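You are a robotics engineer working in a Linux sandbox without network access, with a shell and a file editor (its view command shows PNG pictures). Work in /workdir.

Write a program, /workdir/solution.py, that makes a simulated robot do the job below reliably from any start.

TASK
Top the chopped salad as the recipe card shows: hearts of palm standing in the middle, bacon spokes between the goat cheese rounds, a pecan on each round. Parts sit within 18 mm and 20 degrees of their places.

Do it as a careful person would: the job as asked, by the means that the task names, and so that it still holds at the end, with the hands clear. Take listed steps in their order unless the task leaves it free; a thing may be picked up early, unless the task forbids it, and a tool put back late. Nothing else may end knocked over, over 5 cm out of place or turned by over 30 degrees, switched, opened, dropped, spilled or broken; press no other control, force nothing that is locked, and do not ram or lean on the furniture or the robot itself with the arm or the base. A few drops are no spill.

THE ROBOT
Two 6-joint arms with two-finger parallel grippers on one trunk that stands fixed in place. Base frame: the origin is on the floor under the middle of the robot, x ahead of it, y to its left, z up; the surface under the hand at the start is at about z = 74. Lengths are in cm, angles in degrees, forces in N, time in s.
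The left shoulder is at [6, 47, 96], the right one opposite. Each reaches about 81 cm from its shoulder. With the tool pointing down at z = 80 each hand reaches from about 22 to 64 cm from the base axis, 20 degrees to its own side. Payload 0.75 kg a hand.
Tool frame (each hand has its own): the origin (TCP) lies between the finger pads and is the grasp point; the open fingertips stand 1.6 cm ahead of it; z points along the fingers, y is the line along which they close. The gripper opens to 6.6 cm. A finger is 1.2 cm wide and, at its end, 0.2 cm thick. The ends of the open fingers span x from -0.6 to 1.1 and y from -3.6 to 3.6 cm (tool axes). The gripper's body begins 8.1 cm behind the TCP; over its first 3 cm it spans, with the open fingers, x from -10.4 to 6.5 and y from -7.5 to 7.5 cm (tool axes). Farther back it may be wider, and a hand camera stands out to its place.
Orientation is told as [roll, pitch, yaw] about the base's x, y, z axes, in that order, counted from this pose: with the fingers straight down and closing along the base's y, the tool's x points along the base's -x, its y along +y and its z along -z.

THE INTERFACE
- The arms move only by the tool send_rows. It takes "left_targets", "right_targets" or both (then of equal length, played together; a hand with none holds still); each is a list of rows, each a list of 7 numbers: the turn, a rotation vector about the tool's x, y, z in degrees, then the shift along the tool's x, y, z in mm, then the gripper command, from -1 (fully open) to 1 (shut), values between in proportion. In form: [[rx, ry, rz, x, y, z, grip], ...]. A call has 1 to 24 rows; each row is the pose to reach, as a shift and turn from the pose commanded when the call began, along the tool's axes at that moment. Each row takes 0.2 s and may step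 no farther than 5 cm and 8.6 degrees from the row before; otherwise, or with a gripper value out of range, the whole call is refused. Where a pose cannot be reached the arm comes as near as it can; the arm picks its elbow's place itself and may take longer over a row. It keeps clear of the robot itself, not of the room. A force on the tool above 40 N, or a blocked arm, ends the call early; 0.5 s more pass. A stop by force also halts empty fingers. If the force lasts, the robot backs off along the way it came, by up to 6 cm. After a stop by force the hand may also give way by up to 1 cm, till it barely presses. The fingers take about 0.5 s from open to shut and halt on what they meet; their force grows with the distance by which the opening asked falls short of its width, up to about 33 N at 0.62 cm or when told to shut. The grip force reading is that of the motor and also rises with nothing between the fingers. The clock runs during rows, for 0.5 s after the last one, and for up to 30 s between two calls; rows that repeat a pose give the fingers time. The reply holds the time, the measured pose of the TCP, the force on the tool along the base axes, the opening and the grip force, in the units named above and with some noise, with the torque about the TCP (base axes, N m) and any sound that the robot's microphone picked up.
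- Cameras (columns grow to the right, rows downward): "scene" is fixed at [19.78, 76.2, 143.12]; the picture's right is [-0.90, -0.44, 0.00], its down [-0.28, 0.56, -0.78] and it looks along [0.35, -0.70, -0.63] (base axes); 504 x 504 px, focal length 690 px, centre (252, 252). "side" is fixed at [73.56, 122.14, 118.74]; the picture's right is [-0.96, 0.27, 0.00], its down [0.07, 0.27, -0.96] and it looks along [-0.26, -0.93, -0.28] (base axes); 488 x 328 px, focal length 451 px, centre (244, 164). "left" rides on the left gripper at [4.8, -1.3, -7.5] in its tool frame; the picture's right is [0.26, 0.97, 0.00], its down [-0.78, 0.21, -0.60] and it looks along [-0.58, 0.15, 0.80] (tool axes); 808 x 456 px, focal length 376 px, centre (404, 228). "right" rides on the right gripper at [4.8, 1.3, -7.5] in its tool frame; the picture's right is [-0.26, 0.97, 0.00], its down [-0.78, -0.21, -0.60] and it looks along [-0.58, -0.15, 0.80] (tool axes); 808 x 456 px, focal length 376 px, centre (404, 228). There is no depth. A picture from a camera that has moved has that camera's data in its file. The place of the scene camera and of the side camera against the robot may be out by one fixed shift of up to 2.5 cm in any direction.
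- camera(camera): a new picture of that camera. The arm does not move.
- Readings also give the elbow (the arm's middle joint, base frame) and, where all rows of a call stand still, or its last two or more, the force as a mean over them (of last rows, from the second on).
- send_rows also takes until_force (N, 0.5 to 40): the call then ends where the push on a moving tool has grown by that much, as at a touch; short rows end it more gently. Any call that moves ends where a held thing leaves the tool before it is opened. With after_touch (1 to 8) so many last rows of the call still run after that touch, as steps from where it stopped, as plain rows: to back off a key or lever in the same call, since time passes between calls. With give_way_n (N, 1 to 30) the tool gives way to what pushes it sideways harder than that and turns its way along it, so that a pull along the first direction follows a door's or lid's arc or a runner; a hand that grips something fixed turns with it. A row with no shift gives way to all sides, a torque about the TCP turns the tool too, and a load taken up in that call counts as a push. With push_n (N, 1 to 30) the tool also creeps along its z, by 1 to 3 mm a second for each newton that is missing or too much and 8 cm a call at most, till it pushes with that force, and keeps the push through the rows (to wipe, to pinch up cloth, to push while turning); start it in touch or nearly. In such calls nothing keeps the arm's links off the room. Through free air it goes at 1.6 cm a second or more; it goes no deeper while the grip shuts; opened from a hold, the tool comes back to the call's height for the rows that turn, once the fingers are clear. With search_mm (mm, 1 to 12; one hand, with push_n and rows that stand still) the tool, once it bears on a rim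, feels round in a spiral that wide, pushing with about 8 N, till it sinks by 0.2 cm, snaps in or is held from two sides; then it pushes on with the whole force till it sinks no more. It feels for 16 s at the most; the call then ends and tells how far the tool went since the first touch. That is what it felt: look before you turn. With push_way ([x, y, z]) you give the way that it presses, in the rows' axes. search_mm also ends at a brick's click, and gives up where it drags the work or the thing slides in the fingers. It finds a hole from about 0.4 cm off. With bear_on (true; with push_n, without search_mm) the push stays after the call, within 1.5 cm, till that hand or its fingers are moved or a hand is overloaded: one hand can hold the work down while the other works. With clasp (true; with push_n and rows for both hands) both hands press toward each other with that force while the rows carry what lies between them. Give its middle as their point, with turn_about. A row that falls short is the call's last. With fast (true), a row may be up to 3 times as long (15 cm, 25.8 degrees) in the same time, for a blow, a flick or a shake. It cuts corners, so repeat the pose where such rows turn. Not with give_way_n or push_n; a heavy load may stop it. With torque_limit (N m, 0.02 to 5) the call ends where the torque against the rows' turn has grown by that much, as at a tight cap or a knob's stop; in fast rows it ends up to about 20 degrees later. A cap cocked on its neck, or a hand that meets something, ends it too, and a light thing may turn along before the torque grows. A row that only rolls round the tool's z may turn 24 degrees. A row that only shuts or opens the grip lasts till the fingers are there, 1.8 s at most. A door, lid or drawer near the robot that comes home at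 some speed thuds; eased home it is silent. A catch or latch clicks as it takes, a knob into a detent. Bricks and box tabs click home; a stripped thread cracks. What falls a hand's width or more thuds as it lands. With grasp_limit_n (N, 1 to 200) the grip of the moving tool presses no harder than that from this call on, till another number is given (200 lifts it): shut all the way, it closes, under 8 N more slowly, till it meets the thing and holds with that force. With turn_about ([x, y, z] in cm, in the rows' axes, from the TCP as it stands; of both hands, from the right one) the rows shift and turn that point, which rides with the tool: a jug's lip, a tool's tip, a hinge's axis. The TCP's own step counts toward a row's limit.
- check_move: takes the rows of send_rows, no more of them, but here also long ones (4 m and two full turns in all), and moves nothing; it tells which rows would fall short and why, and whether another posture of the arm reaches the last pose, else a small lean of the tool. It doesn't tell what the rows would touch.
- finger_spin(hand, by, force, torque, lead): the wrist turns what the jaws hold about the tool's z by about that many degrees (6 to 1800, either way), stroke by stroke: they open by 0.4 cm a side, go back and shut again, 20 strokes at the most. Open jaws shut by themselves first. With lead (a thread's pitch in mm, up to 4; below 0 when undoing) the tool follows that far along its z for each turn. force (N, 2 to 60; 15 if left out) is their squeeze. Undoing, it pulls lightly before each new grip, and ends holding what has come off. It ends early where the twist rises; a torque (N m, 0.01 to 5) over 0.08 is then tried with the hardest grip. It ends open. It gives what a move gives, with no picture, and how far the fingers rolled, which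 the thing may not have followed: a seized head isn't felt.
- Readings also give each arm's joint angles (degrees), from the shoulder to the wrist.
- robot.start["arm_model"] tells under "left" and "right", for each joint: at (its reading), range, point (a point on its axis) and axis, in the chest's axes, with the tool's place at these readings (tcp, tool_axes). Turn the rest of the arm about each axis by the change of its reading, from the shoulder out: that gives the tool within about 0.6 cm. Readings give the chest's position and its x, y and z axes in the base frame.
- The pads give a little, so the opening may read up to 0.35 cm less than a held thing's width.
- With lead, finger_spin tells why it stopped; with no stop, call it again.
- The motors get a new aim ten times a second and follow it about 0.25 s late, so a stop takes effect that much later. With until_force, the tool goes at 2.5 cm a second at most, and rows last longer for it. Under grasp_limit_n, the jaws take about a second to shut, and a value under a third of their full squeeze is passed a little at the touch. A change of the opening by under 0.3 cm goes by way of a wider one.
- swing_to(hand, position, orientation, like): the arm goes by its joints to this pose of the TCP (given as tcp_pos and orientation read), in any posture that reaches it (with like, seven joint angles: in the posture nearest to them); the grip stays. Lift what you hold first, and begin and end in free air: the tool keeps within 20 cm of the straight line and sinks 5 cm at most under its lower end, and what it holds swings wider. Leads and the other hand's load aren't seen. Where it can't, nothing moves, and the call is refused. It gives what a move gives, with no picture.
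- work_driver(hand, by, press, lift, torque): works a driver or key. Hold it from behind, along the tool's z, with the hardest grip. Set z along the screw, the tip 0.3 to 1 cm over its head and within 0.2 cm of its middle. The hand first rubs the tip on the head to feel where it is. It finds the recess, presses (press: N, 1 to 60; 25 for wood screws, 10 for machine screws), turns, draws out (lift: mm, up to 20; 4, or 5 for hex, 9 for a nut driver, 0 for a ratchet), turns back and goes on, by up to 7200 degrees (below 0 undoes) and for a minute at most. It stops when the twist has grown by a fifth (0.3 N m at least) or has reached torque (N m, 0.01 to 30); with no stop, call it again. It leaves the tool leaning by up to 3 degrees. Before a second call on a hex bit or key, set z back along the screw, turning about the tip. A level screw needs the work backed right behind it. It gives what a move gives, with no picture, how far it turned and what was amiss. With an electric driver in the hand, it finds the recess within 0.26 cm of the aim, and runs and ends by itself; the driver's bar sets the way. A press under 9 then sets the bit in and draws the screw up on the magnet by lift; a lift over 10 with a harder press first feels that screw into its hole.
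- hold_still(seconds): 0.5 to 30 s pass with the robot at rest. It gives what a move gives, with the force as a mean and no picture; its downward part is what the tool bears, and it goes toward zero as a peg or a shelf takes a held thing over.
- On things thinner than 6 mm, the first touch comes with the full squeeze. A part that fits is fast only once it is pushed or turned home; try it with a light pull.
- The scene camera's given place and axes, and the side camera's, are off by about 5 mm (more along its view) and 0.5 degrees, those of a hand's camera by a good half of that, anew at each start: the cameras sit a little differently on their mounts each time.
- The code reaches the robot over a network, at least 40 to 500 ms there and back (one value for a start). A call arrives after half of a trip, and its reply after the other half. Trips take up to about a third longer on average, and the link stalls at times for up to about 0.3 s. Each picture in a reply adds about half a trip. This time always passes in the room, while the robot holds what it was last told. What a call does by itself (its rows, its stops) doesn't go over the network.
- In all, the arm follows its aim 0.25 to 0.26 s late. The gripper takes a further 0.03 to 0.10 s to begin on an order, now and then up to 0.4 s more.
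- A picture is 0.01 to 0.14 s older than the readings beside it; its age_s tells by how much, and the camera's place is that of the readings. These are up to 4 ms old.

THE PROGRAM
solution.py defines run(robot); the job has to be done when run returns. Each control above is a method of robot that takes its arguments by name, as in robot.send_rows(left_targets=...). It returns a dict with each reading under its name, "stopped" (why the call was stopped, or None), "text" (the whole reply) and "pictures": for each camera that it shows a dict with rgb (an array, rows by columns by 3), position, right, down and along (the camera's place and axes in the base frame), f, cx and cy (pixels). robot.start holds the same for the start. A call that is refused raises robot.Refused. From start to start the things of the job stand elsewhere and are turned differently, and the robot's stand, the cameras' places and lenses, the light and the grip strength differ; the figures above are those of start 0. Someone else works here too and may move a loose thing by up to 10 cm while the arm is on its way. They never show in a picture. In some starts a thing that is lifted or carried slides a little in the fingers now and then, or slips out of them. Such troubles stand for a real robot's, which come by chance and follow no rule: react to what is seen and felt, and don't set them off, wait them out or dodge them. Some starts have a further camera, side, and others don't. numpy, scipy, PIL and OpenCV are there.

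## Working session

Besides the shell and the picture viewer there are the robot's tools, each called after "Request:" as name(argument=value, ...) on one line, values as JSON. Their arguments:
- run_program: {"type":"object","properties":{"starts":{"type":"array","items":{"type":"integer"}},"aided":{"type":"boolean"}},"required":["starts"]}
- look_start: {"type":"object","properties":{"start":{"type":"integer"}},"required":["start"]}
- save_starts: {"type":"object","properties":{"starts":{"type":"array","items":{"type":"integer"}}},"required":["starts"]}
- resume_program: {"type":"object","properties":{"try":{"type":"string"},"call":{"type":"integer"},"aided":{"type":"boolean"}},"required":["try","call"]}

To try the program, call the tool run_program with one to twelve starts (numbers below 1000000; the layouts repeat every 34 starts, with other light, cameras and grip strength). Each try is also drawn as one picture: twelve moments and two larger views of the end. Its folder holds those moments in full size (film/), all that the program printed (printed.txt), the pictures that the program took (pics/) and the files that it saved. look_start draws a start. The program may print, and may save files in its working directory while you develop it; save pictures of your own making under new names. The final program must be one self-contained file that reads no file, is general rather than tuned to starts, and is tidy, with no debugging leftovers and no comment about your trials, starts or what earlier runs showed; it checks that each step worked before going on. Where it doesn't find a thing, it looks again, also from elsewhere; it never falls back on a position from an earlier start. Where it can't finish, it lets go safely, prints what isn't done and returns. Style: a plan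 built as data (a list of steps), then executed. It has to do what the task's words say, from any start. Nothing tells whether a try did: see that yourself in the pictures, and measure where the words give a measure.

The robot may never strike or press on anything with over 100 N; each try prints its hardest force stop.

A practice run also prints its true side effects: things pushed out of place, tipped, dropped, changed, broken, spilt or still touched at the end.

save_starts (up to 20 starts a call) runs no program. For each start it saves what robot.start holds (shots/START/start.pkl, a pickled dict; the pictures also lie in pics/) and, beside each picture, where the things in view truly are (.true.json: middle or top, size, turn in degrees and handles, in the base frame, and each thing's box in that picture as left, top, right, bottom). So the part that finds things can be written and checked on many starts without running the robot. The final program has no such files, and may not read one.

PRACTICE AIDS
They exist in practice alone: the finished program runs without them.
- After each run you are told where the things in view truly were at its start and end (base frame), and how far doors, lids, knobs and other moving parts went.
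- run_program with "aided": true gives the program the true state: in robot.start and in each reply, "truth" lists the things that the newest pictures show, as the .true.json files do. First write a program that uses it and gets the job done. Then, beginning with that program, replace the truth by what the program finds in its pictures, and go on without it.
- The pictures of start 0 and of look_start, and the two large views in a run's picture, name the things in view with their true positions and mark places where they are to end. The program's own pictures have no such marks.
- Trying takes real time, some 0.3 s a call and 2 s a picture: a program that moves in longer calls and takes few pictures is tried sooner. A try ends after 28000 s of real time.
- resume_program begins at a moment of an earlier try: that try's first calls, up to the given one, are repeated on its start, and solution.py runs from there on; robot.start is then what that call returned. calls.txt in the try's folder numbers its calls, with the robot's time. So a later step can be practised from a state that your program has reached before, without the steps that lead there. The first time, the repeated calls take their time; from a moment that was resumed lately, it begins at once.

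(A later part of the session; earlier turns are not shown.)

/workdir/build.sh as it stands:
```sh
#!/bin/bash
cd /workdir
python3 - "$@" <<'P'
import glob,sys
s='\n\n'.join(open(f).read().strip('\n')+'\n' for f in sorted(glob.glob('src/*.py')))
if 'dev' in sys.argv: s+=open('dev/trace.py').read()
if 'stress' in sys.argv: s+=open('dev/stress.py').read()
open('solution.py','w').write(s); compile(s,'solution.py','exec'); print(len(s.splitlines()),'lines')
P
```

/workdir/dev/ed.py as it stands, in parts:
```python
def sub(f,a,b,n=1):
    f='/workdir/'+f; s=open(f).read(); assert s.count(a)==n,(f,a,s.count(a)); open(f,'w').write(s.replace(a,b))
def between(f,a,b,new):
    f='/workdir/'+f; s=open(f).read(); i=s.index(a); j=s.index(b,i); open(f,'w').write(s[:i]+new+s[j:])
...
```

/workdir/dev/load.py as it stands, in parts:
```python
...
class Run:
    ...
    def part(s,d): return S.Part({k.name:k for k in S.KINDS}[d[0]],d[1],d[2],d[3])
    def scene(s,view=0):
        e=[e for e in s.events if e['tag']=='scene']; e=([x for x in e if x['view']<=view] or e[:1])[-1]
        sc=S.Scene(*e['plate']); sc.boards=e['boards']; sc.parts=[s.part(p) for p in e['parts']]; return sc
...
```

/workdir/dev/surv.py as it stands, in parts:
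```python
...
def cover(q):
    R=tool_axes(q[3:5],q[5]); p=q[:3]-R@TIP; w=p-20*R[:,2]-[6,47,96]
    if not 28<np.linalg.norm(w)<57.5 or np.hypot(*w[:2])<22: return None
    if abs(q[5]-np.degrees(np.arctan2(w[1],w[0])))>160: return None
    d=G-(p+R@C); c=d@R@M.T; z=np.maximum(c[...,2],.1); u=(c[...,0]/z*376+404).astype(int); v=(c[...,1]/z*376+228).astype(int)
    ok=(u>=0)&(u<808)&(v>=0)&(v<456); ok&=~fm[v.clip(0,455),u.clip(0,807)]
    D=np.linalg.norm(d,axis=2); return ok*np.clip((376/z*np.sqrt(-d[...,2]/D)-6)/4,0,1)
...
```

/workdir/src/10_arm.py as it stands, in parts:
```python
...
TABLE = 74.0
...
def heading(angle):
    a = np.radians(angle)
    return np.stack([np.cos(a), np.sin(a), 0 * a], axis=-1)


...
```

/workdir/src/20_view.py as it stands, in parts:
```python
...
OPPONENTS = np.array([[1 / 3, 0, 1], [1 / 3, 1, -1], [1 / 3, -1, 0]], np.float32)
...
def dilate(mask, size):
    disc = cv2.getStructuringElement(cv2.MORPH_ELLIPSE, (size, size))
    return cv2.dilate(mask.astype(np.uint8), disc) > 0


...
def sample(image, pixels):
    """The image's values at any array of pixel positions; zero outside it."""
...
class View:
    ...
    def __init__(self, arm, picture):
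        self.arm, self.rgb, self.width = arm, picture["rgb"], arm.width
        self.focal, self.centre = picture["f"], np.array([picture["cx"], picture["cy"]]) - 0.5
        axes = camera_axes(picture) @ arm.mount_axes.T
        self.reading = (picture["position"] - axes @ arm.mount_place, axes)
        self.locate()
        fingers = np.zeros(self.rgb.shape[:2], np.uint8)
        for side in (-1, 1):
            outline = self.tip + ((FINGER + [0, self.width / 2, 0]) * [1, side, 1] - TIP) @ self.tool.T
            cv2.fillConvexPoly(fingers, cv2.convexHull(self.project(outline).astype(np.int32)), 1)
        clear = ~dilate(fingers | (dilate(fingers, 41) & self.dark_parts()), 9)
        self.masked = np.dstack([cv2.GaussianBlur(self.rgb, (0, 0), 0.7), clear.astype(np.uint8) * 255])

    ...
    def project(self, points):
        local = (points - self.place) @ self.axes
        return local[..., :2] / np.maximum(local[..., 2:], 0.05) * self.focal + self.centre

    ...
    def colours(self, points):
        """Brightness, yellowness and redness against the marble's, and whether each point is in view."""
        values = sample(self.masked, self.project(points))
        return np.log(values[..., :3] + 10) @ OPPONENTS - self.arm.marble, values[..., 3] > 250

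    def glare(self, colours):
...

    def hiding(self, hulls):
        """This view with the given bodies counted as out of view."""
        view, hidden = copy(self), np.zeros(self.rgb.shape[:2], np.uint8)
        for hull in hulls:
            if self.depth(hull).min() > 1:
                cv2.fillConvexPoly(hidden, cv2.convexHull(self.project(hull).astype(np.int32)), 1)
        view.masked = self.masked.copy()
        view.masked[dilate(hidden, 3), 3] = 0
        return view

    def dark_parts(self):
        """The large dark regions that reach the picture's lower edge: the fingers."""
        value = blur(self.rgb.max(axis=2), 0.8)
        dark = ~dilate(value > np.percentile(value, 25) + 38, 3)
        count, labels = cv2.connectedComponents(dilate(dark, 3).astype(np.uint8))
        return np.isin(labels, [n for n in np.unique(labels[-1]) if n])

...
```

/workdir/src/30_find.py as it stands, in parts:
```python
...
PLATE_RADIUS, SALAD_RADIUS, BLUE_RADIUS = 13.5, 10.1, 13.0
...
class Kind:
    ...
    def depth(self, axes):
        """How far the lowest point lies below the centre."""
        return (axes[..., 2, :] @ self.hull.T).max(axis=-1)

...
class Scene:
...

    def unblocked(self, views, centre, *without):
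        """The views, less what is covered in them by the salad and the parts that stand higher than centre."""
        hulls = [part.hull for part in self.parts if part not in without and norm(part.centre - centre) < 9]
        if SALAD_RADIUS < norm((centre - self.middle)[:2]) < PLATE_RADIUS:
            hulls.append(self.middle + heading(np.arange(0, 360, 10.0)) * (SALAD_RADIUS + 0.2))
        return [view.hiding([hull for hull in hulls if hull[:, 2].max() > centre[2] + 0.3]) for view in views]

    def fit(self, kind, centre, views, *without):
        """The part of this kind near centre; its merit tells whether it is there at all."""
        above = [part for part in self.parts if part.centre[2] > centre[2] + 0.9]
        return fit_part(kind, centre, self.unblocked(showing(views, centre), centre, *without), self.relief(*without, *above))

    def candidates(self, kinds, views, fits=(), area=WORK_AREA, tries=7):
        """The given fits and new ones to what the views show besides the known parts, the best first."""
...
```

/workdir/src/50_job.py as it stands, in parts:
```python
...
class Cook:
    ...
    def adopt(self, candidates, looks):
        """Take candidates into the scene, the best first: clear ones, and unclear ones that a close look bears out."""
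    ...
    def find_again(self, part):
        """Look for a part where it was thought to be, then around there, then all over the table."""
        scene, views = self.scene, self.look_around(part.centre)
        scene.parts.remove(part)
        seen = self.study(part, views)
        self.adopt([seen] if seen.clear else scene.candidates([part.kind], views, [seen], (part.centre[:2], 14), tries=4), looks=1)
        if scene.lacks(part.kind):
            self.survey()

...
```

```bash
cd /workdir && cat dev/ed.py && cat /tmp/o5.py /tmp/o7.py 2>/dev/null | head -80; cat dev/trace.py | head -90
```

```text
def sub(f,a,b,n=1):
    f='/workdir/'+f; s=open(f).read(); assert s.count(a)==n,(f,a,s.count(a)); open(f,'w').write(s.replace(a,b))
def between(f,a,b,new):
    f='/workdir/'+f; s=open(f).read(); i=s.index(a); j=s.index(b,i); open(f,'w').write(s[:i]+new+s[j:])
A,V,F,PL,J='src/10_arm.py','src/20_view.py','src/30_find.py','src/40_plan.py','src/50_job.py'
import sys; sys.path.insert(0,'dev')
from load import *
r=Run('020_start39'); ims=[]; sc=r.scene(); print(sc.middle)
rv=[e for e in r.events if e['tag']=='review']
for e in [e for e in r.events if e['tag']=='study' and np.linalg.norm(e['part'][1][:2]-[48,-0.5])<2]:
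    c=[x for x in r.events if x['tag']=='confirm' and x['view']<e['view']][-1]; sc.parts=[r.part(d) for d in c['parts'] if np.linalg.norm(d[1]-e['part'][1])>2]
    vs=[r[i] for i in range(e['view']-2,e['view']+1)]
    p=sc.fit(S.PECAN,e['prior'][1],vs); T=[t for t in vs[-1].truth if t['name'][0]=='c' and np.linalg.norm(t['centre']-p.centre)<2]
    print(e['view'],P(r.part(e['part'])),'->',P(p),T and (T[0]['centre'],T[0]['tilt'],T[0]['yaw']))
    for v in vs: ims.append(draw(v,p.centre,[p],px=30,half=3.5))
sheet(ims[:18],6,'/tmp/a.png')
r=Run('020_start20'); sc=r.scene()
e=[e for e in r.events if e['tag']=='review'][-1]; sc.parts=[r.part(d) for d in e['parts']]; p=[q for q in sc.of(S.PECAN) if q.centre[0]>48][0]
print(P(sc.fit(S.PECAN,np.array([49.7,-1.2,78.85]),[r[i] for i in range(e['view']-2,e['view']+1)],p)))
import sys; sys.path.insert(0,'dev')
from load import *
from numpy.linalg import norm
ims=[]
def test(name,kind,near,starts):
    r=Run(name); sc=r.scene(10**6 if 0 else 0); near=np.array(near)
    c=[x for x in r.events if x['tag']=='confirm'][-1]; sc.parts=[r.part(d) for d in c['parts'] if norm(d[1]-near)>1.5 and not (d[0]==kind.name and norm(d[1]-c['prior'][1])<1)]
    for lo,hi in starts:
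        vs=[r[i] for i in range(r.n-lo,r.n-hi)]; sv=sc.unblocked(S.showing(vs,near),near); rel=sc.relief(); g=rel.widened(-.4),rel.widened(.4)
        p=sc.fit(kind,near,vs); best=[]
        for yaw in range(0,180,30):
            for roll in (-60,-30,0,30,60,90):
                best.append(S.refine(S.Part(kind,near,S.turn(S.UP*yaw)@S.turn([roll,0,0])),sv,[.3,.3,.3,10,10,10],4,g))
        b=max(best,key=lambda p:p.quality); b=S.refine(b,sv,[.2,.2,.2,6,6,6],8,g)
        print(name,len(sv),'fit',P(p),'| exhaustive',P(b),'raw %.2f'%kind.match(b.centre[None],b.axes[None],sv)[0])
        for v in (sv*3)[:3]: ims.append(draw(v,near,[b,p],px=26,half=4.5))
test('021_start26',S.CHEESE,[37.7,-11.7,75.9],[(40,0)])
test('021_start28',S.BACON,[41.0,5.4,76.4],[(40,0)])
test('021_start29',S.BACON,[44.2,-1.4,76.0],[(3,0)])
test('021_start27',S.PECAN,[61.9,4.1,77.8],[(40,0)])
sheet(ims,6,'/tmp/a.png')


# ==== development tracing (not part of the final program)
import pickle as _pk, time as _tm
np.set_printoptions(precision=2, suppress=True, linewidth=200)
_LOG = dict(views=[], events=[]); _F = open('trace.txt', 'w'); _ST = dict(clock=0, truth={}, n=0, off=np.zeros(3))
def _say(*a):
    print('%6.1f' % _ST['clock'], *a, file=_F, flush=True)
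def _p(p):
    return 'None' if p is None else '%s%s t%d y%d q%.2f' % (p.kind.name[0], p.centre, p.tilt, bearing(p.axes[:, 0]), p.quality)
def _tr(p):
    T = [t for t in _ST.get('last') or [] if t['name'][0] == {'p': 'c'}.get(p.kind.name[0], p.kind.name[0]) and t['size'][0] < 7]
    if not T: return ''
    t = min(T, key=lambda t: norm(t['centre'] - p.centre)); return ' TRUE%s t%d y%d' % (np.array(t['centre']), t['tilt'], t['yaw'])
class _Rec:
    def __init__(s, robot): s.r = robot; s.start = robot.start; s.Refused = robot.Refused; s.last = robot.start
    def send_rows(s, **k):
        r = s.last = s.r.send_rows(**k); _ST['clock'] = r['clock']; _ST['n'] += 1
        if r.get('truth'): _ST['last'] = r['truth']
        _LOG.setdefault('calls', []).append((_ST['n'], {'rows': k} | {n: v for n, v in r.items() if n not in ('truth', 'text', 'pictures')}))
        side = 'left' if 'left_targets' in k else 'right'
        extra = [l for l in r['text'].split('\n') if any(w in l.lower() for w in ('sound', 'short', 'heard', 'left the', 'out of reach', 'would meet'))]
        if r['stopped'] or extra: _say('   !call', _ST['n'], str(r['stopped']).replace('the force on the tool changed by as much as was asked; the commanded pose now lies on the row', '')[:110], r[side + '_contact_force'], 'w', r[side + '_width'], [e[:110] for e in extra])
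        return r
    def camera(s, camera):
        r = s.r.camera(camera=camera); _ST['n'] += 1
        if r.get('truth'): _ST['last'] = r['truth']
        _LOG['views'].append(dict(cam=camera, call=_ST['n'], pic={k: v for k, v in r['pictures'][camera].items() if k != 'rgb'}, truth=r.get('truth'),
                                  read={n: v for n, v in s.last.items() if n not in ('truth', 'text', 'pictures')}))
        return r
def _wrap(cls, name, before=None, after=None):
    f = cls[name] if isinstance(cls, dict) else getattr(cls, name)
    def g(*a, **k):
        if before: before(*a, **k)
        r = f(*a, **k)
        if after: after(r, *a, **k)
        return r
    if isinstance(cls, dict): cls[name] = g
    else: setattr(cls, name, staticmethod(g) if isinstance(cls.__dict__[name], staticmethod) else g)
def _ev(tag, **k): _LOG['events'].append(dict(tag=tag, view=len(_LOG['views']) - 1, **k))
def _d(p): return p and (p.kind.name, p.centre.copy(), p.axes.copy(), p.quality)
def _lean(ax): return 'lean%d' % angle_between(ax[:, 2], -UP)
_wrap(globals(), 'calibrate', after=lambda r, arms, v: (_say('cal', round(r, 3), *[a.errors for a in arms]), _LOG.update(errors=[a.errors for a in arms])))
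_wrap(Cook, 'survey', lambda c: _say('SURVEY'), lambda r, c: (_say('plate', c.scene.middle, round(bearing(c.scene.axes[:, 0])), '\n' + '\n'.join('       ' + _p(p) for p in c.scene.parts)),
      _ev('scene', plate=(c.scene.middle, c.scene.axes), boards=c.scene.boards, parts=[_d(p) for p in c.scene.parts])))
_wrap(Cook, 'adopt', lambda c, cand, looks: (_ST.update(known=list(c.scene.parts)), _say('  cands', ' ; '.join(_p(p) for p in cand[:2])) if len(c.scene.parts) > 10 and len(cand) > 1 else 0))
_wrap(Cook, 'study', after=lambda r, c, p, v: (_say('  study', _p(p), '->', _p(r), _tr(r)), _ev('study', prior=_d(p), part=_d(r))))
def _new(c): return [p for p in c.scene.parts if p not in _ST['before']]
_wrap(Cook, 'find_again', lambda c, p: (_ST.update(before=list(c.scene.parts)), _say('AGAIN call', _ST['n'], _p(p))),
      lambda r, c, p: (_say('  ->', *[_p(q) + _tr(q) for q in _new(c)[:2]]), _ev('again', parts=[_d(q) for q in _new(c)])))
_wrap(Cook, 'review', lambda c: _say('REVIEW'), lambda r, c: (_say(' ; '.join(_p(p) for p in c.scene.parts if norm(p.centre - c.scene.middle) < 14)), _ev('review', parts=[_d(p) for p in c.scene.parts])))
_wrap(Cook, 'pick', lambda c, k: _say('PICK call', _ST['n'], k.arm.side, 'cost %.1f' % k.cost, _p(k.part), '=>', _p(k.goal)), lambda r, c, k: _say('  picked', r, 'w', k.arm.width))
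_wrap(Cook, 'confirm', after=lambda r, c, p, v: (_say('  confirm', _p(r), _tr(p)), _ev('confirm', prior=_d(p), part=_d(r), parts=[_d(q) for q in c.scene.parts])))
_wrap(Cook, 'place', after=lambda r, c, k: (_say('  placed', r, _p(k.part), 'err', k.part.centre - k.goal.centre, _tr(k.part)), _ev('placed', part=_d(k.part))))
_wrap(Cook, 'hold_seen', after=lambda r, kind, h, v: (_say('  hold', 'unseen' if r is h else '', 'w', v.width, 'shift', (h.tips[0] @ h.axes[0] - r.tips[0] @ r.axes[0]), 'turn', rotvec_of(r.axes[0].T @ h.axes[0])),
      _ev('hold', kind=kind.name, nominal=(h.tips, h.axes, h.widths), seen=(r.tips, r.axes, r.widths))))
_wrap(Cook, 'set_down', after=lambda r, *a: r or _say('SET DOWN False'))
_wrap(Arm, 'take_hold', lambda a: _ST.update(p0=a.pose[0], n1=_ST['n']), lambda r, a: _say('  grip calls', _ST['n'] - _ST['n1'], 'slid', a.pose[0] - _ST['p0'], 'sup %.1f' % a.support, 'g', a.reply[a.side + '_finger_force']))
_wrap(Cook, 'way_out', lambda *a: _say('WAY OUT'))
_wrap(Cook, 'go', after=lambda r, a, pose: r or _say('GO False', pose[0], _lean(pose[1])))
_wrap(Scene, 'plate_has_moved', after=lambda r, s, v: r and _say('PLATE MOVED?', len(v), 'call', _ST['n']))
_wrap(Arm, 'ease_to', lambda a, *x, **k: _ST.update(n0=_ST['n']), lambda r, a, tip, ax, *x, **k: _say('  ease', tip, _lean(ax), 'slack %.1f' % a.slack(tip, ax), 'short', tip - a.pose[0], 'calls', _ST['n'] - _ST['n0'], 'aim-pose', a.aimed[0] - a.pose[0], 'sup %.1f' % a.support))
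_run = run
def run(robot):
    import traceback
    try: _run(_Rec(robot))
    except Exception: traceback.print_exc(file=_F); traceback.print_exc()
    _say('END cpu %.0f pictures %d calls %d' % (_tm.process_time(), len(_LOG['views']), _ST['n']))
    _pk.dump(dict(start=robot.start, **_LOG), open('log.pkl', 'wb'))
```

```bash
cd /workdir && cp -r src src_021 && PYTHONPATH=dev python3 - <<'E'
from ed import *
sub(V,'''        return np.log(values[..., :3] + 10) @ OPPONENTS - self.arm.marble, values[..., 3] > 250
''','''        clear = values[..., 3] > 250 - COVER_SCALE * (points[..., 2] - TABLE) * (values[..., 3] > 200)
        return np.log(values[..., :3] + 10) @ OPPONENTS - self.arm.marble, clear
''') if 0 else None
between(V,'    def hiding(self, hulls):','    def dark_parts','''    def hiding(self, hulls, cover=None):
        """This view with the given bodies, and what lies under a level cover, counted as out of view."""
        view = copy(self)
        view.masked = self.masked.copy()
        view.masked[self.silhouette(hulls), 3] = 0
        if cover is not None:
            view.cover = cover[0, 2], self.silhouette([cover]).astype(np.uint8)
        return view

    def silhouette(self, hulls):
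        mask = np.zeros(self.rgb.shape[:2], np.uint8)
        for hull in hulls:
            if self.depth(hull).min() > 1:
                cv2.fillConvexPoly(mask, cv2.convexHull(self.project(hull).astype(np.int32)), 1)
        return dilate(mask, 3)

''')
sub(V,'''        values = sample(self.masked, self.project(points))
        return np.log(values[..., :3] + 10) @ OPPONENTS - self.arm.marble, values[..., 3] > 250
''','''        pixels = self.project(points)
        values = sample(self.masked, pixels)
        clear = values[..., 3] > 250
        if self.cover:
            clear &= (points[..., 2] > self.cover[0]) | (sample(self.cover[1], pixels) == 0)
        return np.log(values[..., :3] + 10) @ OPPONENTS - self.arm.marble, clear
''')
sub(V,'''        self.arm, self.rgb, self.width = arm, picture["rgb"], arm.width
''','''        self.arm, self.rgb, self.width, self.cover = arm, picture["rgb"], arm.width, None
''')
between(F,'    def unblocked(self','    def fit(self','''    def unblocked(self, views, centre, *without):
        """The views, less what is covered in them by the salad and the parts that stand higher than centre."""
        hulls = [part.hull for part in self.parts
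                 if part not in without and norm(part.centre - centre) < 9 and part.hull[:, 2].max() > centre[2] + 0.3]
        on_rim = SALAD_RADIUS < norm((centre - self.middle)[:2]) < PLATE_RADIUS
        salad = self.middle + heading(np.arange(0, 360, 10.0)) * (SALAD_RADIUS + 0.2)
        return [view.hiding(hulls, salad if on_rim else None) for view in views]

''')
sub(J,'''        self.adopt([seen] if seen.clear else scene.candidates([part.kind], views, [seen], (part.centre[:2], 14), tries=4), looks=1)
''','''        candidates = [seen] if seen.clear else scene.candidates([part.kind], views, [seen], (part.centre[:2], 14), tries=4)
        for candidate in candidates:
            candidate.studied |= norm(candidate.centre - part.centre) < 3
        self.adopt(candidates, looks=1)
''')
E
./build.sh dev; cat dev/load.py | head -60; OMP_NUM_THREADS=1 timeout 500 python3 /tmp/o5.py 2>&1 | tail -12; OMP_NUM_THREADS=1 timeout 300 python3 /tmp/o7.py 2>&1 | tail
```

```text
1528 lines
import pickle,glob,os,sys,time,types,json
import numpy as np, cv2
np.set_printoptions(precision=2, suppress=True, linewidth=200)
def lib():
    m=types.ModuleType('sol'); sys.modules['sol']=m
    for f in sorted(glob.glob('/workdir/src/*.py')):
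        exec(compile(open(f).read(),f,'exec'),m.__dict__)
    return m
S=lib()
class Fake:
    def __init__(s,start): s.start=start
class Run:
    def __init__(s,name,recal=False):
        s.path=p='/workdir/runs/'+name; s.d=d=pickle.load(open(p+'/log.pkl','rb'))
        s.arms={k:S.Arm(Fake(d['start']),k) for k in('left','right')}
        s.files=[f for f in sorted(glob.glob(p+'/pics/*.png'),key=lambda f:int(os.path.basename(f).split('_')[0])) if not os.path.basename(f).startswith('000_')]
        s.n=len(d['views']); s.cache={}; s.events=d['events']
        if 'errors' in d:
            for a,e in zip(s.arms.values(),d['errors']): a.errors=e
        first=[e['view'] for e in s.events if e['tag']=='scene']
        s.survey=[s[i] for i in range(min(20,s.n))]
        if recal: print(S.calibrate(list(s.arms.values()),s.survey))
        for a in s.arms.values(): S.balance(a,s.survey)
    def __getitem__(s,i):
        if i not in s.cache:
            e=s.d['views'][i]; a=s.arms[e['cam']]; a.reply={**a.reply,**e['read']}
            assert e['cam'] in s.files[i]
            v=S.View(a,{**e['pic'],'rgb':cv2.imread(s.files[i])[:,:,::-1].copy()}); v.truth=e.get('truth'); v.call=e['call']; v.index=i; s.cache[i]=v
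        return s.cache[i]
    def at(s,call): return [i for i,e in enumerate(s.d['views']) if e['call']>=call][0]
    def part(s,d): return S.Part({k.name:k for k in S.KINDS}[d[0]],d[1],d[2],d[3])
    def scene(s,view=0):
        e=[e for e in s.events if e['tag']=='scene']; e=([x for x in e if x['view']<=view] or e[:1])[-1]
        sc=S.Scene(*e['plate']); sc.boards=e['boards']; sc.parts=[s.part(p) for p in e['parts']]; return sc
def outline(kind,c,R,v):
    eye=R.T@(v.place-c); f=[face@eye>(kind.edge*face).sum(1) for face in(kind.face,kind.other_face)]
    return c+kind.edge[f[0]!=f[1]]@R.T
def draw(v,c,parts=(),px=30,half=4,cls=None):
    p=v.project(c); sc=v.focal/v.depth(c); n=int(2*half*px); k=px/sc
    src=v.rgb[:,:,::-1]
    if cls:
        col=np.log(v.masked[...,:3].astype(np.float32)+10)@S.OPPONENTS-v.arm.marble
        src=np.dstack([(cls(col)*255).astype(np.uint8)]*3)
    im=cv2.warpAffine(src,np.array([[k,0,n/2-k*p[0]],[0,k,n/2-k*p[1]]]),(n,n),flags=cv2.INTER_CUBIC)
    for part,col in zip(parts,[(255,0,0),(0,0,255),(0,255,255),(255,0,255)]*5):
        if part is None: continue
        for q in (v.project(outline(part.kind,part.centre,part.axes,v))-p)*k+n/2: cv2.circle(im,tuple(int(round(z)) for z in q),1,col,-1)
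    return im
def sheet(ims,cols,name):
    ims=list(ims); ims+=[ims[0]*0]*(-len(ims)%cols)
    cv2.imwrite(name,np.vstack([np.hstack(ims[i:i+cols]) for i in range(0,len(ims),cols)]))
def P(p): return 'None' if p is None else '%s%s t%d y%d q%.2f' % (p.kind.name[0], p.centre, p.tilt, S.bearing(p.axes[:, 0]), p.quality)
109 p[48.63  0.36 75.69] t30 y74 q0.83 -> p[48.67  0.33 75.74] t22 y79 q0.93 ([48.4, 0.9, 75.9], 22, 79.0)
113 p[48.34  0.04 76.3 ] t33 y69 q0.74 -> p[48.58 -0.07 75.86] t21 y93 q0.88 ([48.3, 0.5, 75.9], 21, 94.0)
174 p[48.33  0.01 76.26] t33 y70 q0.73 -> p[48.59 -0.08 75.82] t21 y93 q0.87 ([48.3, 0.5, 75.9], 21, 94.0)
187 p[48.29 -0.16 76.25] t35 y70 q0.71 -> p[48.51 -0.28 75.83] t21 y93 q0.86 ([48.2, 0.3, 75.8], 21, 94.0)
191 p[48.2   0.12 76.27] t34 y68 q0.74 -> p[48.43  0.   75.83] t23 y91 q0.88 ([48.1, 0.6, 75.8], 21, 93.0)
195 p[48.07 -0.2  76.26] t40 y67 q0.67 -> p[48.33 -0.33 75.82] t22 y92 q0.85 ([48.0, 0.2, 75.8], 21, 92.0)
198 p[48.05 -0.2  76.22] t37 y68 q0.71 -> p[48.28 -0.29 75.76] t26 y92 q0.84 ([48.0, 0.2, 75.8], 21, 92.0)
202 p[47.92 -0.33 76.25] t36 y69 q0.72 -> p[48.2  -0.47 75.83] t20 y92 q0.84 ([47.9, 0.1, 75.8], 21, 93.0)
205 p[47.91 -0.35 76.11] t33 y69 q0.66 -> p[48.2  -0.48 75.86] t21 y91 q0.80 ([47.9, 0.1, 75.8], 21, 93.0)
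209 p[47.83 -0.63 76.21] t40 y71 q0.71 -> p[48.14 -0.75 75.91] t10 y91 q0.75 ([47.8, -0.2, 75.8], 21, 92.0)
213 p[47.41 -1.64 76.29] t36 y78 q0.74 -> p[47.63 -1.63 75.78] t37 y94 q0.94 ([47.4, -1.1, 75.9], 21, 95.0)
p[49.51 -1.34 78.89] t0 y39 q0.75
021_start26 5 fit g[ 37.53 -11.54  75.76] t89 y159 q0.27 | exhaustive g[ 37.54 -11.58  75.78] t87 y-19 q0.40 raw 0.40
021_start28 5 fit b[42.55  5.05 76.19] t33 y44 q0.67 | exhaustive b[40.85  5.53 76.39] t56 y87 q0.77 raw 0.77
021_start29 3 fit b[44.42 -0.99 76.33] t16 y128 q0.82 | exhaustive b[44.53 -1.17 75.93] t20 y128 q0.86 raw 0.92
021_start27 5 fit p[62.26  4.52 78.64] t89 y148 q0.51 | exhaustive p[61.88  4.22 77.98] t45 y137 q0.75 raw 0.86
```

Request:
run_program(starts=[100,101,94,95,96,97,68,72,75,76], aided=true)

```text
start 100: the program ran to its end; ended at 861 s after 456 calls; force stops 0; side effects: none; picture: runs/022_start100/film.png
truly, at the start (base frame, cm): salad plate middle [52.9, -5.0, 75.4], turned -90.0 degrees; heart of palm piece middle [53.6, 30.7, 76.3], turned 85.0 degrees; heart of palm piece middle [35.9, 24.4, 75.3], turned 76.0 degrees; heart of palm piece middle [34.6, 18.5, 75.3], turned -42.0 degrees; bacon strip middle [57.1, -23.2, 75.5], turned 15.0 degrees; bacon strip middle [63.0, -53.1, 74.5], turned 78.0 degrees; bacon strip middle [61.0, -39.5, 75.1], turned -162.0 degrees; goat cheese round middle [56.7, 42.4, 74.8], turned 22.0 degrees; goat cheese round middle [55.9, 24.1, 75.8], turned 33.0 degrees; goat cheese round middle [56.7, 14.1, 75.8], turned -59.0 degrees; candied pecan middle [35.4, -12.2, 74.5], turned -18.0 degrees; candied pecan middle [44.6, -32.7, 75.5], turned -1.0 degrees; candied pecan middle [45.1, -39.9, 75.5], turned 7.0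 degrees; maple prep board middle [51.0, 23.5, 74.5], turned -90.0 degrees; white prep board middle [49.3, -32.4, 74.5], turned -86.0 degrees
truly, at the end (base frame, cm): salad plate middle [52.9, -5.0, 75.4], turned -90.0 degrees; heart of palm piece middle [51.3, -7.3, 78.1], turned 137.0 degrees; heart of palm piece middle [51.6, -3.0, 78.1], turned 151.0 degrees; heart of palm piece middle [54.8, -5.0, 78.1], turned 39.0 degrees; bacon strip middle [56.0, 0.5, 77.3], turned 60.0 degrees; bacon strip middle [46.0, -5.1, 77.3], turned 180.0 degrees; bacon strip middle [56.2, -11.0, 77.3], turned -62.0 degrees; goat cheese round middle [49.2, -11.2, 77.6], turned -67.0 degrees; goat cheese round middle [59.2, -5.3, 77.6], turned 4.0 degrees; goat cheese round middle [49.3, 0.7, 77.6], turned -86.0 degrees; candied pecan middle [49.1, 0.2, 78.9], turned -62.0 degrees; candied pecan middle [59.3, -5.2, 78.9], turned -178.0 degrees; candied pecan middle [49.4, -11.1, 78.9], turned 59.0 degrees; white prep board middle [49.4, -32.3, 74.5], turned -87.0 degrees; maple prep board middle [51.0, 23.5, 74.5], turned -90.0 degrees
The salad is topped.

start 101: the program ran to its end; ended at 889 s after 443 calls; force stops 0; side effects: none; picture: runs/022_start101/film.png
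truly, at the start (base frame, cm): salad plate middle [54.5, 5.0, 75.4], turned -90.0 degrees; heart of palm piece middle [31.1, 37.5, 75.3], turned 133.0 degrees; heart of palm piece middle [46.6, 37.0, 76.3], turned -4.0 degrees; heart of palm piece middle [38.8, 27.8, 75.3], turned -102.0 degrees; bacon strip middle [48.3, -16.7, 75.5], turned -60.0 degrees; bacon strip middle [50.9, -26.9, 75.5], turned 0.0 degrees; bacon strip middle [64.9, -24.2, 74.5], turned 64.0 degrees; goat cheese round middle [53.5, 47.9, 75.8], turned 164.0 degrees; goat cheese round middle [59.3, 38.0, 75.8], turned 22.0 degrees; goat cheese round middle [65.1, 29.3, 75.8], turned -1.0 degrees; candied pecan middle [42.1, -20.4, 75.5], turned 12.0 degrees; candied pecan middle [42.7, -27.6, 75.5], turned 0.0 degrees; candied pecan middle [43.3, -34.8, 75.5], turned 8.0 degrees; white prep board middle [47.4, -27.2, 74.5], turned -85.0 degrees; maple prep board middle [55.8, 36.2, 74.5], turned -63.0 degrees
truly, at the end (base frame, cm): salad plate middle [54.5, 5.0, 75.4], turned -90.0 degrees; heart of palm piece middle [53.3, 6.7, 78.1], turned -3.0 degrees; heart of palm piece middle [53.2, 3.4, 78.1], turned -36.0 degrees; heart of palm piece middle [56.5, 4.9, 78.1], turned -53.0 degrees; bacon strip middle [47.5, 5.3, 77.3], turned -178.0 degrees; bacon strip middle [57.7, -0.9, 77.3], turned -62.0 degrees; bacon strip middle [57.6, 10.5, 77.3], turned 61.0 degrees; goat cheese round middle [50.8, 10.5, 77.6], turned 171.0 degrees; goat cheese round middle [51.1, -0.9, 77.6], turned -79.0 degrees; goat cheese round middle [61.1, 4.9, 77.6], turned 32.0 degrees; candied pecan middle [50.8, 10.5, 78.9], turned -58.0 degrees; candied pecan middle [51.3, -0.6, 78.9], turned -119.0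 degrees; candied pecan middle [61.0, 4.7, 78.9], turned 177.0 degrees; white prep board middle [47.4, -27.2, 74.5], turned -85.0 degrees; maple prep board middle [55.8, 36.2, 74.5], turned -63.0 degrees
The salad is topped.

start 94: the program ran to its end; ended at 1014 s after 448 calls; force stops 0; side effects: none; picture: runs/022_start94/film.png
truly, at the start (base frame, cm): salad plate middle [54.0, 0.7, 75.4], turned -86.0 degrees; heart of palm piece middle [36.8, 23.9, 75.3], turned 136.0 degrees; heart of palm piece middle [67.0, 32.0, 75.3], turned 147.0 degrees; heart of palm piece middle [62.1, 39.9, 75.3], turned 170.0 degrees; bacon strip middle [72.0, -40.6, 74.5], turned -67.0 degrees; bacon strip middle [39.7, -21.8, 75.0], turned 22.0 degrees; bacon strip middle [35.2, -40.3, 74.5], turned 51.0 degrees; goat cheese round middle [55.2, 37.7, 75.8], turned 12.0 degrees; goat cheese round middle [56.7, 32.2, 75.8], turned 105.0 degrees; goat cheese round middle [56.3, 23.3, 75.8], turned 8.0 degrees; candied pecan middle [46.3, -21.3, 75.5], turned 7.0 degrees; candied pecan middle [46.3, -28.5, 75.5], turned -5.0 degrees; candied pecan middle [46.8, -32.9, 75.5], turned -148.0 degrees; white prep board middle [51.0, -28.5, 74.5], turned -90.0 degrees; maple prep board middle [51.8, 30.2, 74.5], turned -85.0 degrees
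truly, at the end (base frame, cm): salad plate middle [54.0, 0.7, 75.4], turned -86.0 degrees; heart of palm piece middle [55.9, 0.9, 78.1], turned 70.0 degrees; heart of palm piece middle [53.0, 1.9, 78.1], turned 134.0 degrees; heart of palm piece middle [53.1, -1.3, 78.1], turned 169.0 degrees; bacon strip middle [47.3, 0.4, 77.3], turned -174.0 degrees; bacon strip middle [58.6, -4.5, 77.3], turned -55.0 degrees; bacon strip middle [57.0, 7.1, 77.3], turned 66.0 degrees; goat cheese round middle [50.4, 6.1, 77.6], turned 36.0 degrees; goat cheese round middle [51.2, -5.6, 77.6], turned 122.0 degrees; goat cheese round middle [60.4, 1.1, 77.6], turned -20.0 degrees; candied pecan middle [60.5, 1.9, 78.9], turned 8.0 degrees; candied pecan middle [50.3, 6.1, 78.9], turned -55.0 degrees; candied pecan middle [51.2, -5.3, 78.9], turned -115.0 degrees; white prep board middle [50.7, -28.7, 74.5], turned -90.0 degrees; maple prep board middle [51.8, 30.2, 74.5], turned -85.0 degrees
The salad is topped.

start 95: the program ran to its end; ended at 906 s after 414 calls; force stops 0; side effects: none; picture: runs/022_start95/film.png
truly, at the start (base frame, cm): salad plate middle [57.6, 4.9, 75.4], turned -90.0 degrees; heart of palm piece middle [68.2, 46.3, 75.3], turned -87.0 degrees; heart of palm piece middle [40.9, 22.1, 75.3], turned -167.0 degrees; heart of palm piece middle [43.1, 34.8, 75.3], turned -121.0 degrees; bacon strip middle [53.9, -43.7, 74.5], turned -24.0 degrees; bacon strip middle [35.5, -5.4, 74.5], turned -53.0 degrees; bacon strip middle [36.2, -13.4, 74.5], turned 83.0 degrees; goat cheese round middle [59.1, 43.6, 75.8], turned 145.0 degrees; goat cheese round middle [58.5, 34.4, 75.8], turned -34.0 degrees; goat cheese round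 middle [60.0, 26.3, 75.8], turned 3.0 degrees; candied pecan middle [55.0, -14.6, 75.5], turned 31.0 degrees; candied pecan middle [53.9, -23.2, 75.5], turned -3.0 degrees; candied pecan middle [54.1, -30.4, 75.5], turned 5.0 degrees; white prep board middle [58.6, -23.1, 74.5], turned -88.0 degrees; maple prep board middle [56.0, 33.5, 74.5], turned -90.0 degrees
truly, at the end (base frame, cm): salad plate middle [57.6, 4.9, 75.4], turned -90.0 degrees; heart of palm piece middle [56.8, 6.6, 78.1], turned -90.0 degrees; heart of palm piece middle [59.6, 4.8, 78.1], turned 139.0 degrees; heart of palm piece middle [56.3, 3.1, 78.1], turned -35.0 degrees; bacon strip middle [60.9, 10.3, 77.3], turned 58.0 degrees; bacon strip middle [60.8, -0.7, 77.3], turned -59.0 degrees; bacon strip middle [50.7, 4.7, 77.3], turned 177.0 degrees; goat cheese round middle [54.3, 10.6, 77.6], turned -162.0 degrees; goat cheese round middle [54.8, -1.3, 77.6], turned -22.0 degrees; goat cheese round middle [64.0, 5.0, 77.6], turned -66.0 degrees; candied pecan middle [54.4, -1.4, 78.9], turned 59.0 degrees; candied pecan middle [64.2, 5.1, 78.9], turned 7.0 degrees; candied pecan middle [54.3, 10.6, 78.9], turned 120.0 degrees; maple prep board middle [56.0, 33.5, 74.5], turned -90.0 degrees; white prep board middle [58.8, -23.0, 74.5], turned -88.0 degrees
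The salad is topped.

start 96: the program ran to its end; ended at 931 s after 447 calls; force stops 0; side effects: none; picture: runs/022_start96/film.png
truly, at the start (base frame, cm): salad plate middle [51.4, 5.0, 75.4], turned -85.0 degrees; heart of palm piece middle [42.8, 46.5, 76.3], turned 13.0 degrees; heart of palm piece middle [45.2, 27.7, 76.3], turned 34.0 degrees; heart of palm piece middle [49.0, 33.7, 76.3], turned 61.0 degrees; bacon strip middle [29.7, -8.2, 74.5], turned -33.0 degrees; bacon strip middle [70.9, -19.0, 74.5], turned 62.0 degrees; bacon strip middle [66.2, -40.0, 74.5], turned -127.0 degrees; goat cheese round middle [60.8, 41.7, 74.8], turned 124.0 degrees; goat cheese round middle [52.5, 39.2, 75.8], turned 23.0 degrees; goat cheese round middle [55.0, 34.1, 75.8], turned 131.0 degrees; candied pecan middle [44.0, -19.3, 75.5], turned 4.0 degrees; candied pecan middle [42.5, -26.5, 75.5], turned 38.0 degrees; candied pecan middle [43.2, -33.7, 75.5], turned 0.0 degrees; white prep board middle [48.2, -26.7, 74.5], turned -93.0 degrees; maple prep board middle [49.0, 37.3, 74.5], turned -62.0 degrees
truly, at the end (base frame, cm): salad plate middle [51.4, 5.0, 75.4], turned -85.0 degrees; heart of palm piece middle [50.0, 7.2, 78.1], turned 110.0 degrees; heart of palm piece middle [53.4, 5.6, 78.1], turned 61.0 degrees; heart of palm piece middle [50.2, 3.5, 78.1], turned 171.0 degrees; bacon strip middle [55.7, -0.2, 77.3], turned -56.0 degrees; bacon strip middle [44.8, 4.6, 77.3], turned -174.0 degrees; bacon strip middle [54.3, 11.4, 77.3], turned 65.0 degrees; goat cheese round middle [47.4, 10.4, 77.6], turned 158.0 degrees; goat cheese round middle [48.7, -0.9, 77.6], turned -61.0 degrees; goat cheese round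 middle [58.1, 6.0, 77.6], turned -152.0 degrees; candied pecan middle [57.9, 6.3, 78.9], turned -171.0 degrees; candied pecan middle [48.6, -1.1, 78.9], turned -113.0 degrees; candied pecan middle [47.3, 10.4, 78.9], turned -52.0 degrees; maple prep board middle [48.9, 37.3, 74.5], turned -62.0 degrees; white prep board middle [48.4, -26.6, 74.5], turned -93.0 degrees
The salad is topped.

start 97: the program ran to its end; ended at 967 s after 455 calls; force stops 0; side effects: none; picture: runs/022_start97/film.png
truly, at the start (base frame, cm): salad plate middle [52.6, 6.4, 75.4], turned -92.0 degrees; heart of palm piece middle [27.3, 25.4, 75.3], turned 114.0 degrees; heart of palm piece middle [67.6, 27.8, 75.3], turned 4.0 degrees; heart of palm piece middle [58.5, 39.9, 76.3], turned 48.0 degrees; bacon strip middle [29.3, -2.4, 74.5], turned -101.0 degrees; bacon strip middle [56.0, -29.0, 75.5], turned 42.0 degrees; bacon strip middle [63.4, -12.3, 74.5], turned 50.0 degrees; goat cheese round middle [55.8, 46.4, 75.4], turned -37.0 degrees; goat cheese round middle [55.5, 34.2, 75.8], turned -154.0 degrees; goat cheese round middle [55.0, 26.3, 75.8], turned 3.0 degrees; candied pecan middle [45.0, -19.8, 75.5], turned 6.0 degrees; candied pecan middle [45.0, -27.0, 75.5], turned -6.0 degrees; candied pecan middle [43.7, -33.0, 75.5], turned 23.0 degrees; maple prep board middle [51.0, 33.5, 74.5], turned -90.0 degrees; white prep board middle [49.7, -27.1, 74.5], turned -91.0 degrees
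truly, at the end (base frame, cm): salad plate middle [52.6, 6.4, 75.4], turned -92.0 degrees; heart of palm piece middle [54.3, 6.6, 78.1], turned -180.0 degrees; heart of palm piece middle [51.6, 8.2, 78.1], turned -56.0 degrees; heart of palm piece middle [51.7, 4.5, 78.1], turned -81.0 degrees; bacon strip middle [55.7, 0.7, 77.3], turned -62.0 degrees; bacon strip middle [56.2, 11.9, 77.3], turned 57.0 degrees; bacon strip middle [46.1, 6.5, 77.3], turned 178.0 degrees; goat cheese round middle [59.3, 6.2, 77.6], turned -177.0 degrees; goat cheese round middle [49.5, 12.2, 77.6], turned -143.0 degrees; goat cheese round middle [49.2, 0.6, 77.6], turned 4.0 degrees; candied pecan middle [59.4, 6.0, 78.9], turned -179.0 degrees; candied pecan middle [49.1, 0.5, 78.9], turned 59.0 degrees; candied pecan middle [49.3, 12.5, 78.9], turned 115.0 degrees; white prep board middle [49.9, -27.1, 74.5], turned -90.0 degrees; maple prep board middle [51.0, 33.5, 74.5], turned -90.0 degrees
The salad is topped.

start 68: the program ran to its end; ended at 893 s after 463 calls; force stops 0; side effects: none; picture: runs/022_start68/film.png
truly, at the start (base frame, cm): salad plate middle [54.5, 5.0, 75.4], turned -90.0 degrees; heart of palm piece middle [26.7, 13.6, 75.3], turned -11.0 degrees; heart of palm piece middle [53.0, 26.6, 76.3], turned 159.0 degrees; heart of palm piece middle [35.4, 15.3, 75.3], turned -135.0 degrees; bacon strip middle [57.5, -40.4, 74.5], turned 45.0 degrees; bacon strip middle [50.2, -13.0, 75.5], turned 84.0 degrees; bacon strip middle [51.8, -29.4, 75.5], turned 80.0 degrees; goat cheese round middle [63.0, 42.7, 75.8], turned -9.0 degrees; goat cheese round middle [61.0, 35.8, 75.8], turned -21.0 degrees; goat cheese round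 middle [59.0, 28.9, 75.8], turned -13.0 degrees; candied pecan middle [45.1, -15.5, 75.5], turned 27.0 degrees; candied pecan middle [46.3, -23.5, 75.5], turned -5.0 degrees; candied pecan middle [46.0, -31.9, 75.5], turned 178.0 degrees; white prep board middle [51.0, -23.5, 74.5], turned -90.0 degrees; maple prep board middle [57.2, 36.9, 74.5], turned -106.0 degrees
truly, at the end (base frame, cm): salad plate middle [54.5, 5.0, 75.4], turned -90.0 degrees; heart of palm piece middle [53.4, 7.2, 78.1], turned 91.0 degrees; heart of palm piece middle [56.4, 5.2, 78.1], turned 54.0 degrees; heart of palm piece middle [53.4, 3.4, 78.1], turned 164.0 degrees; bacon strip middle [58.0, -0.4, 77.3], turned -60.0 degrees; bacon strip middle [48.2, 4.9, 77.3], turned -179.0 degrees; bacon strip middle [58.1, 11.0, 77.3], turned 59.0 degrees; goat cheese round middle [51.2, 10.7, 77.6], turned 7.0 degrees; goat cheese round middle [51.4, -0.9, 77.6], turned -119.0 degrees; goat cheese round middle [61.5, 5.1, 77.6], turned -47.0 degrees; candied pecan middle [51.0, -1.3, 78.9], turned 56.0 degrees; candied pecan middle [51.2, 10.6, 78.9], turned -57.0 degrees; candied pecan middle [61.3, 4.6, 78.9], turned -179.0 degrees; maple prep board middle [57.2, 36.9, 74.5], turned -106.0 degrees; white prep board middle [51.2, -23.4, 74.5], turned -90.0 degrees
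The salad is topped.

start 72: the program ran to its end; ended at 959 s after 473 calls; force stops 0; side effects: none; picture: runs/022_start72/film.png
truly, at the start (base frame, cm): salad plate middle [56.5, -1.5, 75.4], turned -90.0 degrees; heart of palm piece middle [42.3, 36.4, 75.3], turned 117.0 degrees; heart of palm piece middle [30.3, 17.8, 75.3], turned -77.0 degrees; heart of palm piece middle [38.8, 16.7, 75.3], turned -57.0 degrees; bacon strip middle [48.1, -42.9, 75.0], turned 10.0 degrees; bacon strip middle [49.4, -23.9, 75.5], turned -92.0 degrees; bacon strip middle [60.5, -37.0, 75.0], turned 54.0 degrees; goat cheese round middle [69.8, 33.7, 75.8], turned -16.0 degrees; goat cheese round middle [67.0, 27.1, 75.8], turned -28.0 degrees; goat cheese round middle [64.1, 18.7, 75.8], turned 95.0 degrees; candied pecan middle [41.9, -22.7, 75.5], turned -68.0 degrees; candied pecan middle [42.7, -31.2, 75.5], turned 8.0 degrees; candied pecan middle [44.4, -38.2, 75.5], turned 16.0 degrees; white prep board middle [47.3, -30.1, 74.5], turned -77.0 degrees; maple prep board middle [63.3, 28.7, 74.5], turned -113.0 degrees
truly, at the end (base frame, cm): salad plate middle [56.5, -1.5, 75.4], turned -90.0 degrees; heart of palm piece middle [55.4, -3.4, 78.1], turned 66.0 degrees; heart of palm piece middle [55.2, 0.4, 78.1], turned -180.0 degrees; heart of palm piece middle [58.5, -1.5, 78.1], turned 15.0 degrees; bacon strip middle [60.2, -7.0, 77.3], turned -60.0 degrees; bacon strip middle [59.9, 4.4, 77.3], turned 59.0 degrees; bacon strip middle [49.9, -1.5, 77.3], turned 179.0 degrees; goat cheese round middle [53.2, -7.3, 77.6], turned -122.0 degrees; goat cheese round middle [63.5, -1.3, 77.6], turned -106.0 degrees; goat cheese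 round middle [52.8, 4.2, 77.6], turned 94.0 degrees; candied pecan middle [63.3, -1.5, 78.9], turned -170.0 degrees; candied pecan middle [52.5, 4.0, 78.9], turned -60.0 degrees; candied pecan middle [53.2, -7.5, 78.9], turned -116.0 degrees; white prep board middle [47.6, -29.7, 74.5], turned -78.0 degrees
The salad is topped.

start 75: the program ran to its end; ended at 869 s after 388 calls; force stops 0; side effects: none; picture: runs/022_start75/film.png
truly, at the start (base frame, cm): salad plate middle [50.3, 0.8, 75.4], turned -92.0 degrees; heart of palm piece middle [38.1, 41.3, 76.3], turned -21.0 degrees; heart of palm piece middle [68.7, 18.1, 75.3], turned 15.0 degrees; heart of palm piece middle [46.3, 27.2, 76.3], turned 74.0 degrees; bacon strip middle [58.6, -24.6, 75.5], turned -135.0 degrees; bacon strip middle [31.1, -8.3, 74.5], turned 69.0 degrees; bacon strip middle [58.7, -44.4, 75.5], turned 171.0 degrees; goat cheese round middle [46.6, 41.3, 75.8], turned 48.0 degrees; goat cheese round middle [50.8, 34.0, 75.8], turned 13.0 degrees; goat cheese round middle [53.1, 27.1, 75.8], turned 21.0 degrees; candied pecan middle [50.1, -20.5, 75.0], turned 178.0 degrees; candied pecan middle [48.6, -32.5, 75.5], turned -15.0 degrees; candied pecan middle [49.0, -39.0, 75.5], turned 88.0 degrees; white prep board middle [53.2, -33.3, 74.5], turned -100.0 degrees; maple prep board middle [47.0, 32.7, 74.5], turned -72.0 degrees
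truly, at the end (base frame, cm): salad plate middle [50.3, 0.8, 75.4], turned -92.0 degrees; heart of palm piece middle [49.1, -0.6, 78.1], turned 51.0 degrees; heart of palm piece middle [49.5, 2.7, 78.1], turned -14.0 degrees; heart of palm piece middle [52.5, 1.3, 78.1], turned -149.0 degrees; bacon strip middle [43.6, 0.7, 77.3], turned -180.0 degrees; bacon strip middle [53.6, -5.1, 77.3], turned -57.0 degrees; bacon strip middle [54.1, 6.7, 77.3], turned 58.0 degrees; goat cheese round middle [47.4, 6.7, 77.6], turned 73.0 degrees; goat cheese round middle [46.8, -4.8, 77.6], turned -76.0 degrees; goat cheese round middle [57.0, 0.7, 77.6], turned 107.0 degrees; candied pecan middle [46.8, 6.7, 78.9], turned 126.0 degrees; candied pecan middle [56.7, 0.3, 78.9], turned 178.0 degrees; candied pecan middle [46.4, -5.1, 78.9], turned 60.0 degrees; maple prep board middle [47.0, 32.7, 74.5], turned -72.0 degrees; white prep board middle [53.3, -33.4, 74.5], turned -98.0 degrees
The salad is topped.

start 76: the program ran to its end; ended at 789 s after 392 calls; force stops 0; side effects: none; picture: runs/022_start76/film.png
truly, at the start (base frame, cm): salad plate middle [54.1, 1.0, 75.4], turned -2.0 degrees; heart of palm piece middle [70.8, 21.8, 75.3], turned 49.0 degrees; heart of palm piece middle [75.3, 25.5, 75.3], turned 86.0 degrees; heart of palm piece middle [62.0, 28.2, 75.2], turned -72.0 degrees; bacon strip middle [28.1, -17.9, 74.5], turned -158.0 degrees; bacon strip middle [40.2, -48.7, 74.5], turned -124.0 degrees; bacon strip middle [67.7, -18.6, 74.5], turned -57.0 degrees; goat cheese round middle [49.3, 41.2, 75.8], turned -166.0 degrees; goat cheese round middle [52.1, 32.5, 75.8], turned 15.0 degrees; goat cheese round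 middle [54.6, 25.7, 75.8], turned 23.0 degrees; candied pecan middle [46.7, -16.6, 75.3], turned -113.0 degrees; candied pecan middle [46.5, -26.2, 75.5], turned -108.0 degrees; candied pecan middle [46.3, -35.7, 75.5], turned 3.0 degrees; white prep board middle [51.0, -28.5, 74.5], turned -90.0 degrees; maple prep board middle [48.4, 31.1, 74.5], turned -70.0 degrees
truly, at the end (base frame, cm): salad plate middle [54.1, 1.0, 75.4], turned -2.0 degrees; heart of palm piece middle [52.1, 0.1, 78.1], turned 38.0 degrees; heart of palm piece middle [54.0, 3.0, 78.1], turned 12.0 degrees; heart of palm piece middle [55.6, 0.0, 78.1], turned 113.0 degrees; bacon strip middle [53.8, -5.8, 77.3], turned -91.0 degrees; bacon strip middle [60.1, 4.1, 77.3], turned 31.0 degrees; bacon strip middle [48.6, 4.5, 77.3], turned 148.0 degrees; goat cheese round middle [48.0, -2.1, 77.6], turned -92.0 degrees; goat cheese round middle [54.3, 7.7, 77.6], turned 62.0 degrees; goat cheese round middle [59.4, -2.3, 77.6], turned 89.0 degrees; candied pecan middle [48.1, -2.0, 78.9], turned -154.0 degrees; candied pecan middle [59.8, -2.6, 78.9], turned 147.0 degrees; candied pecan middle [54.3, 8.0, 78.9], turned 87.0 degrees; maple prep board middle [48.3, 31.1, 74.5], turned -70.0 degrees; white prep board middle [51.0, -28.5, 74.5], turned -90.0 degrees
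The salad is topped.
```

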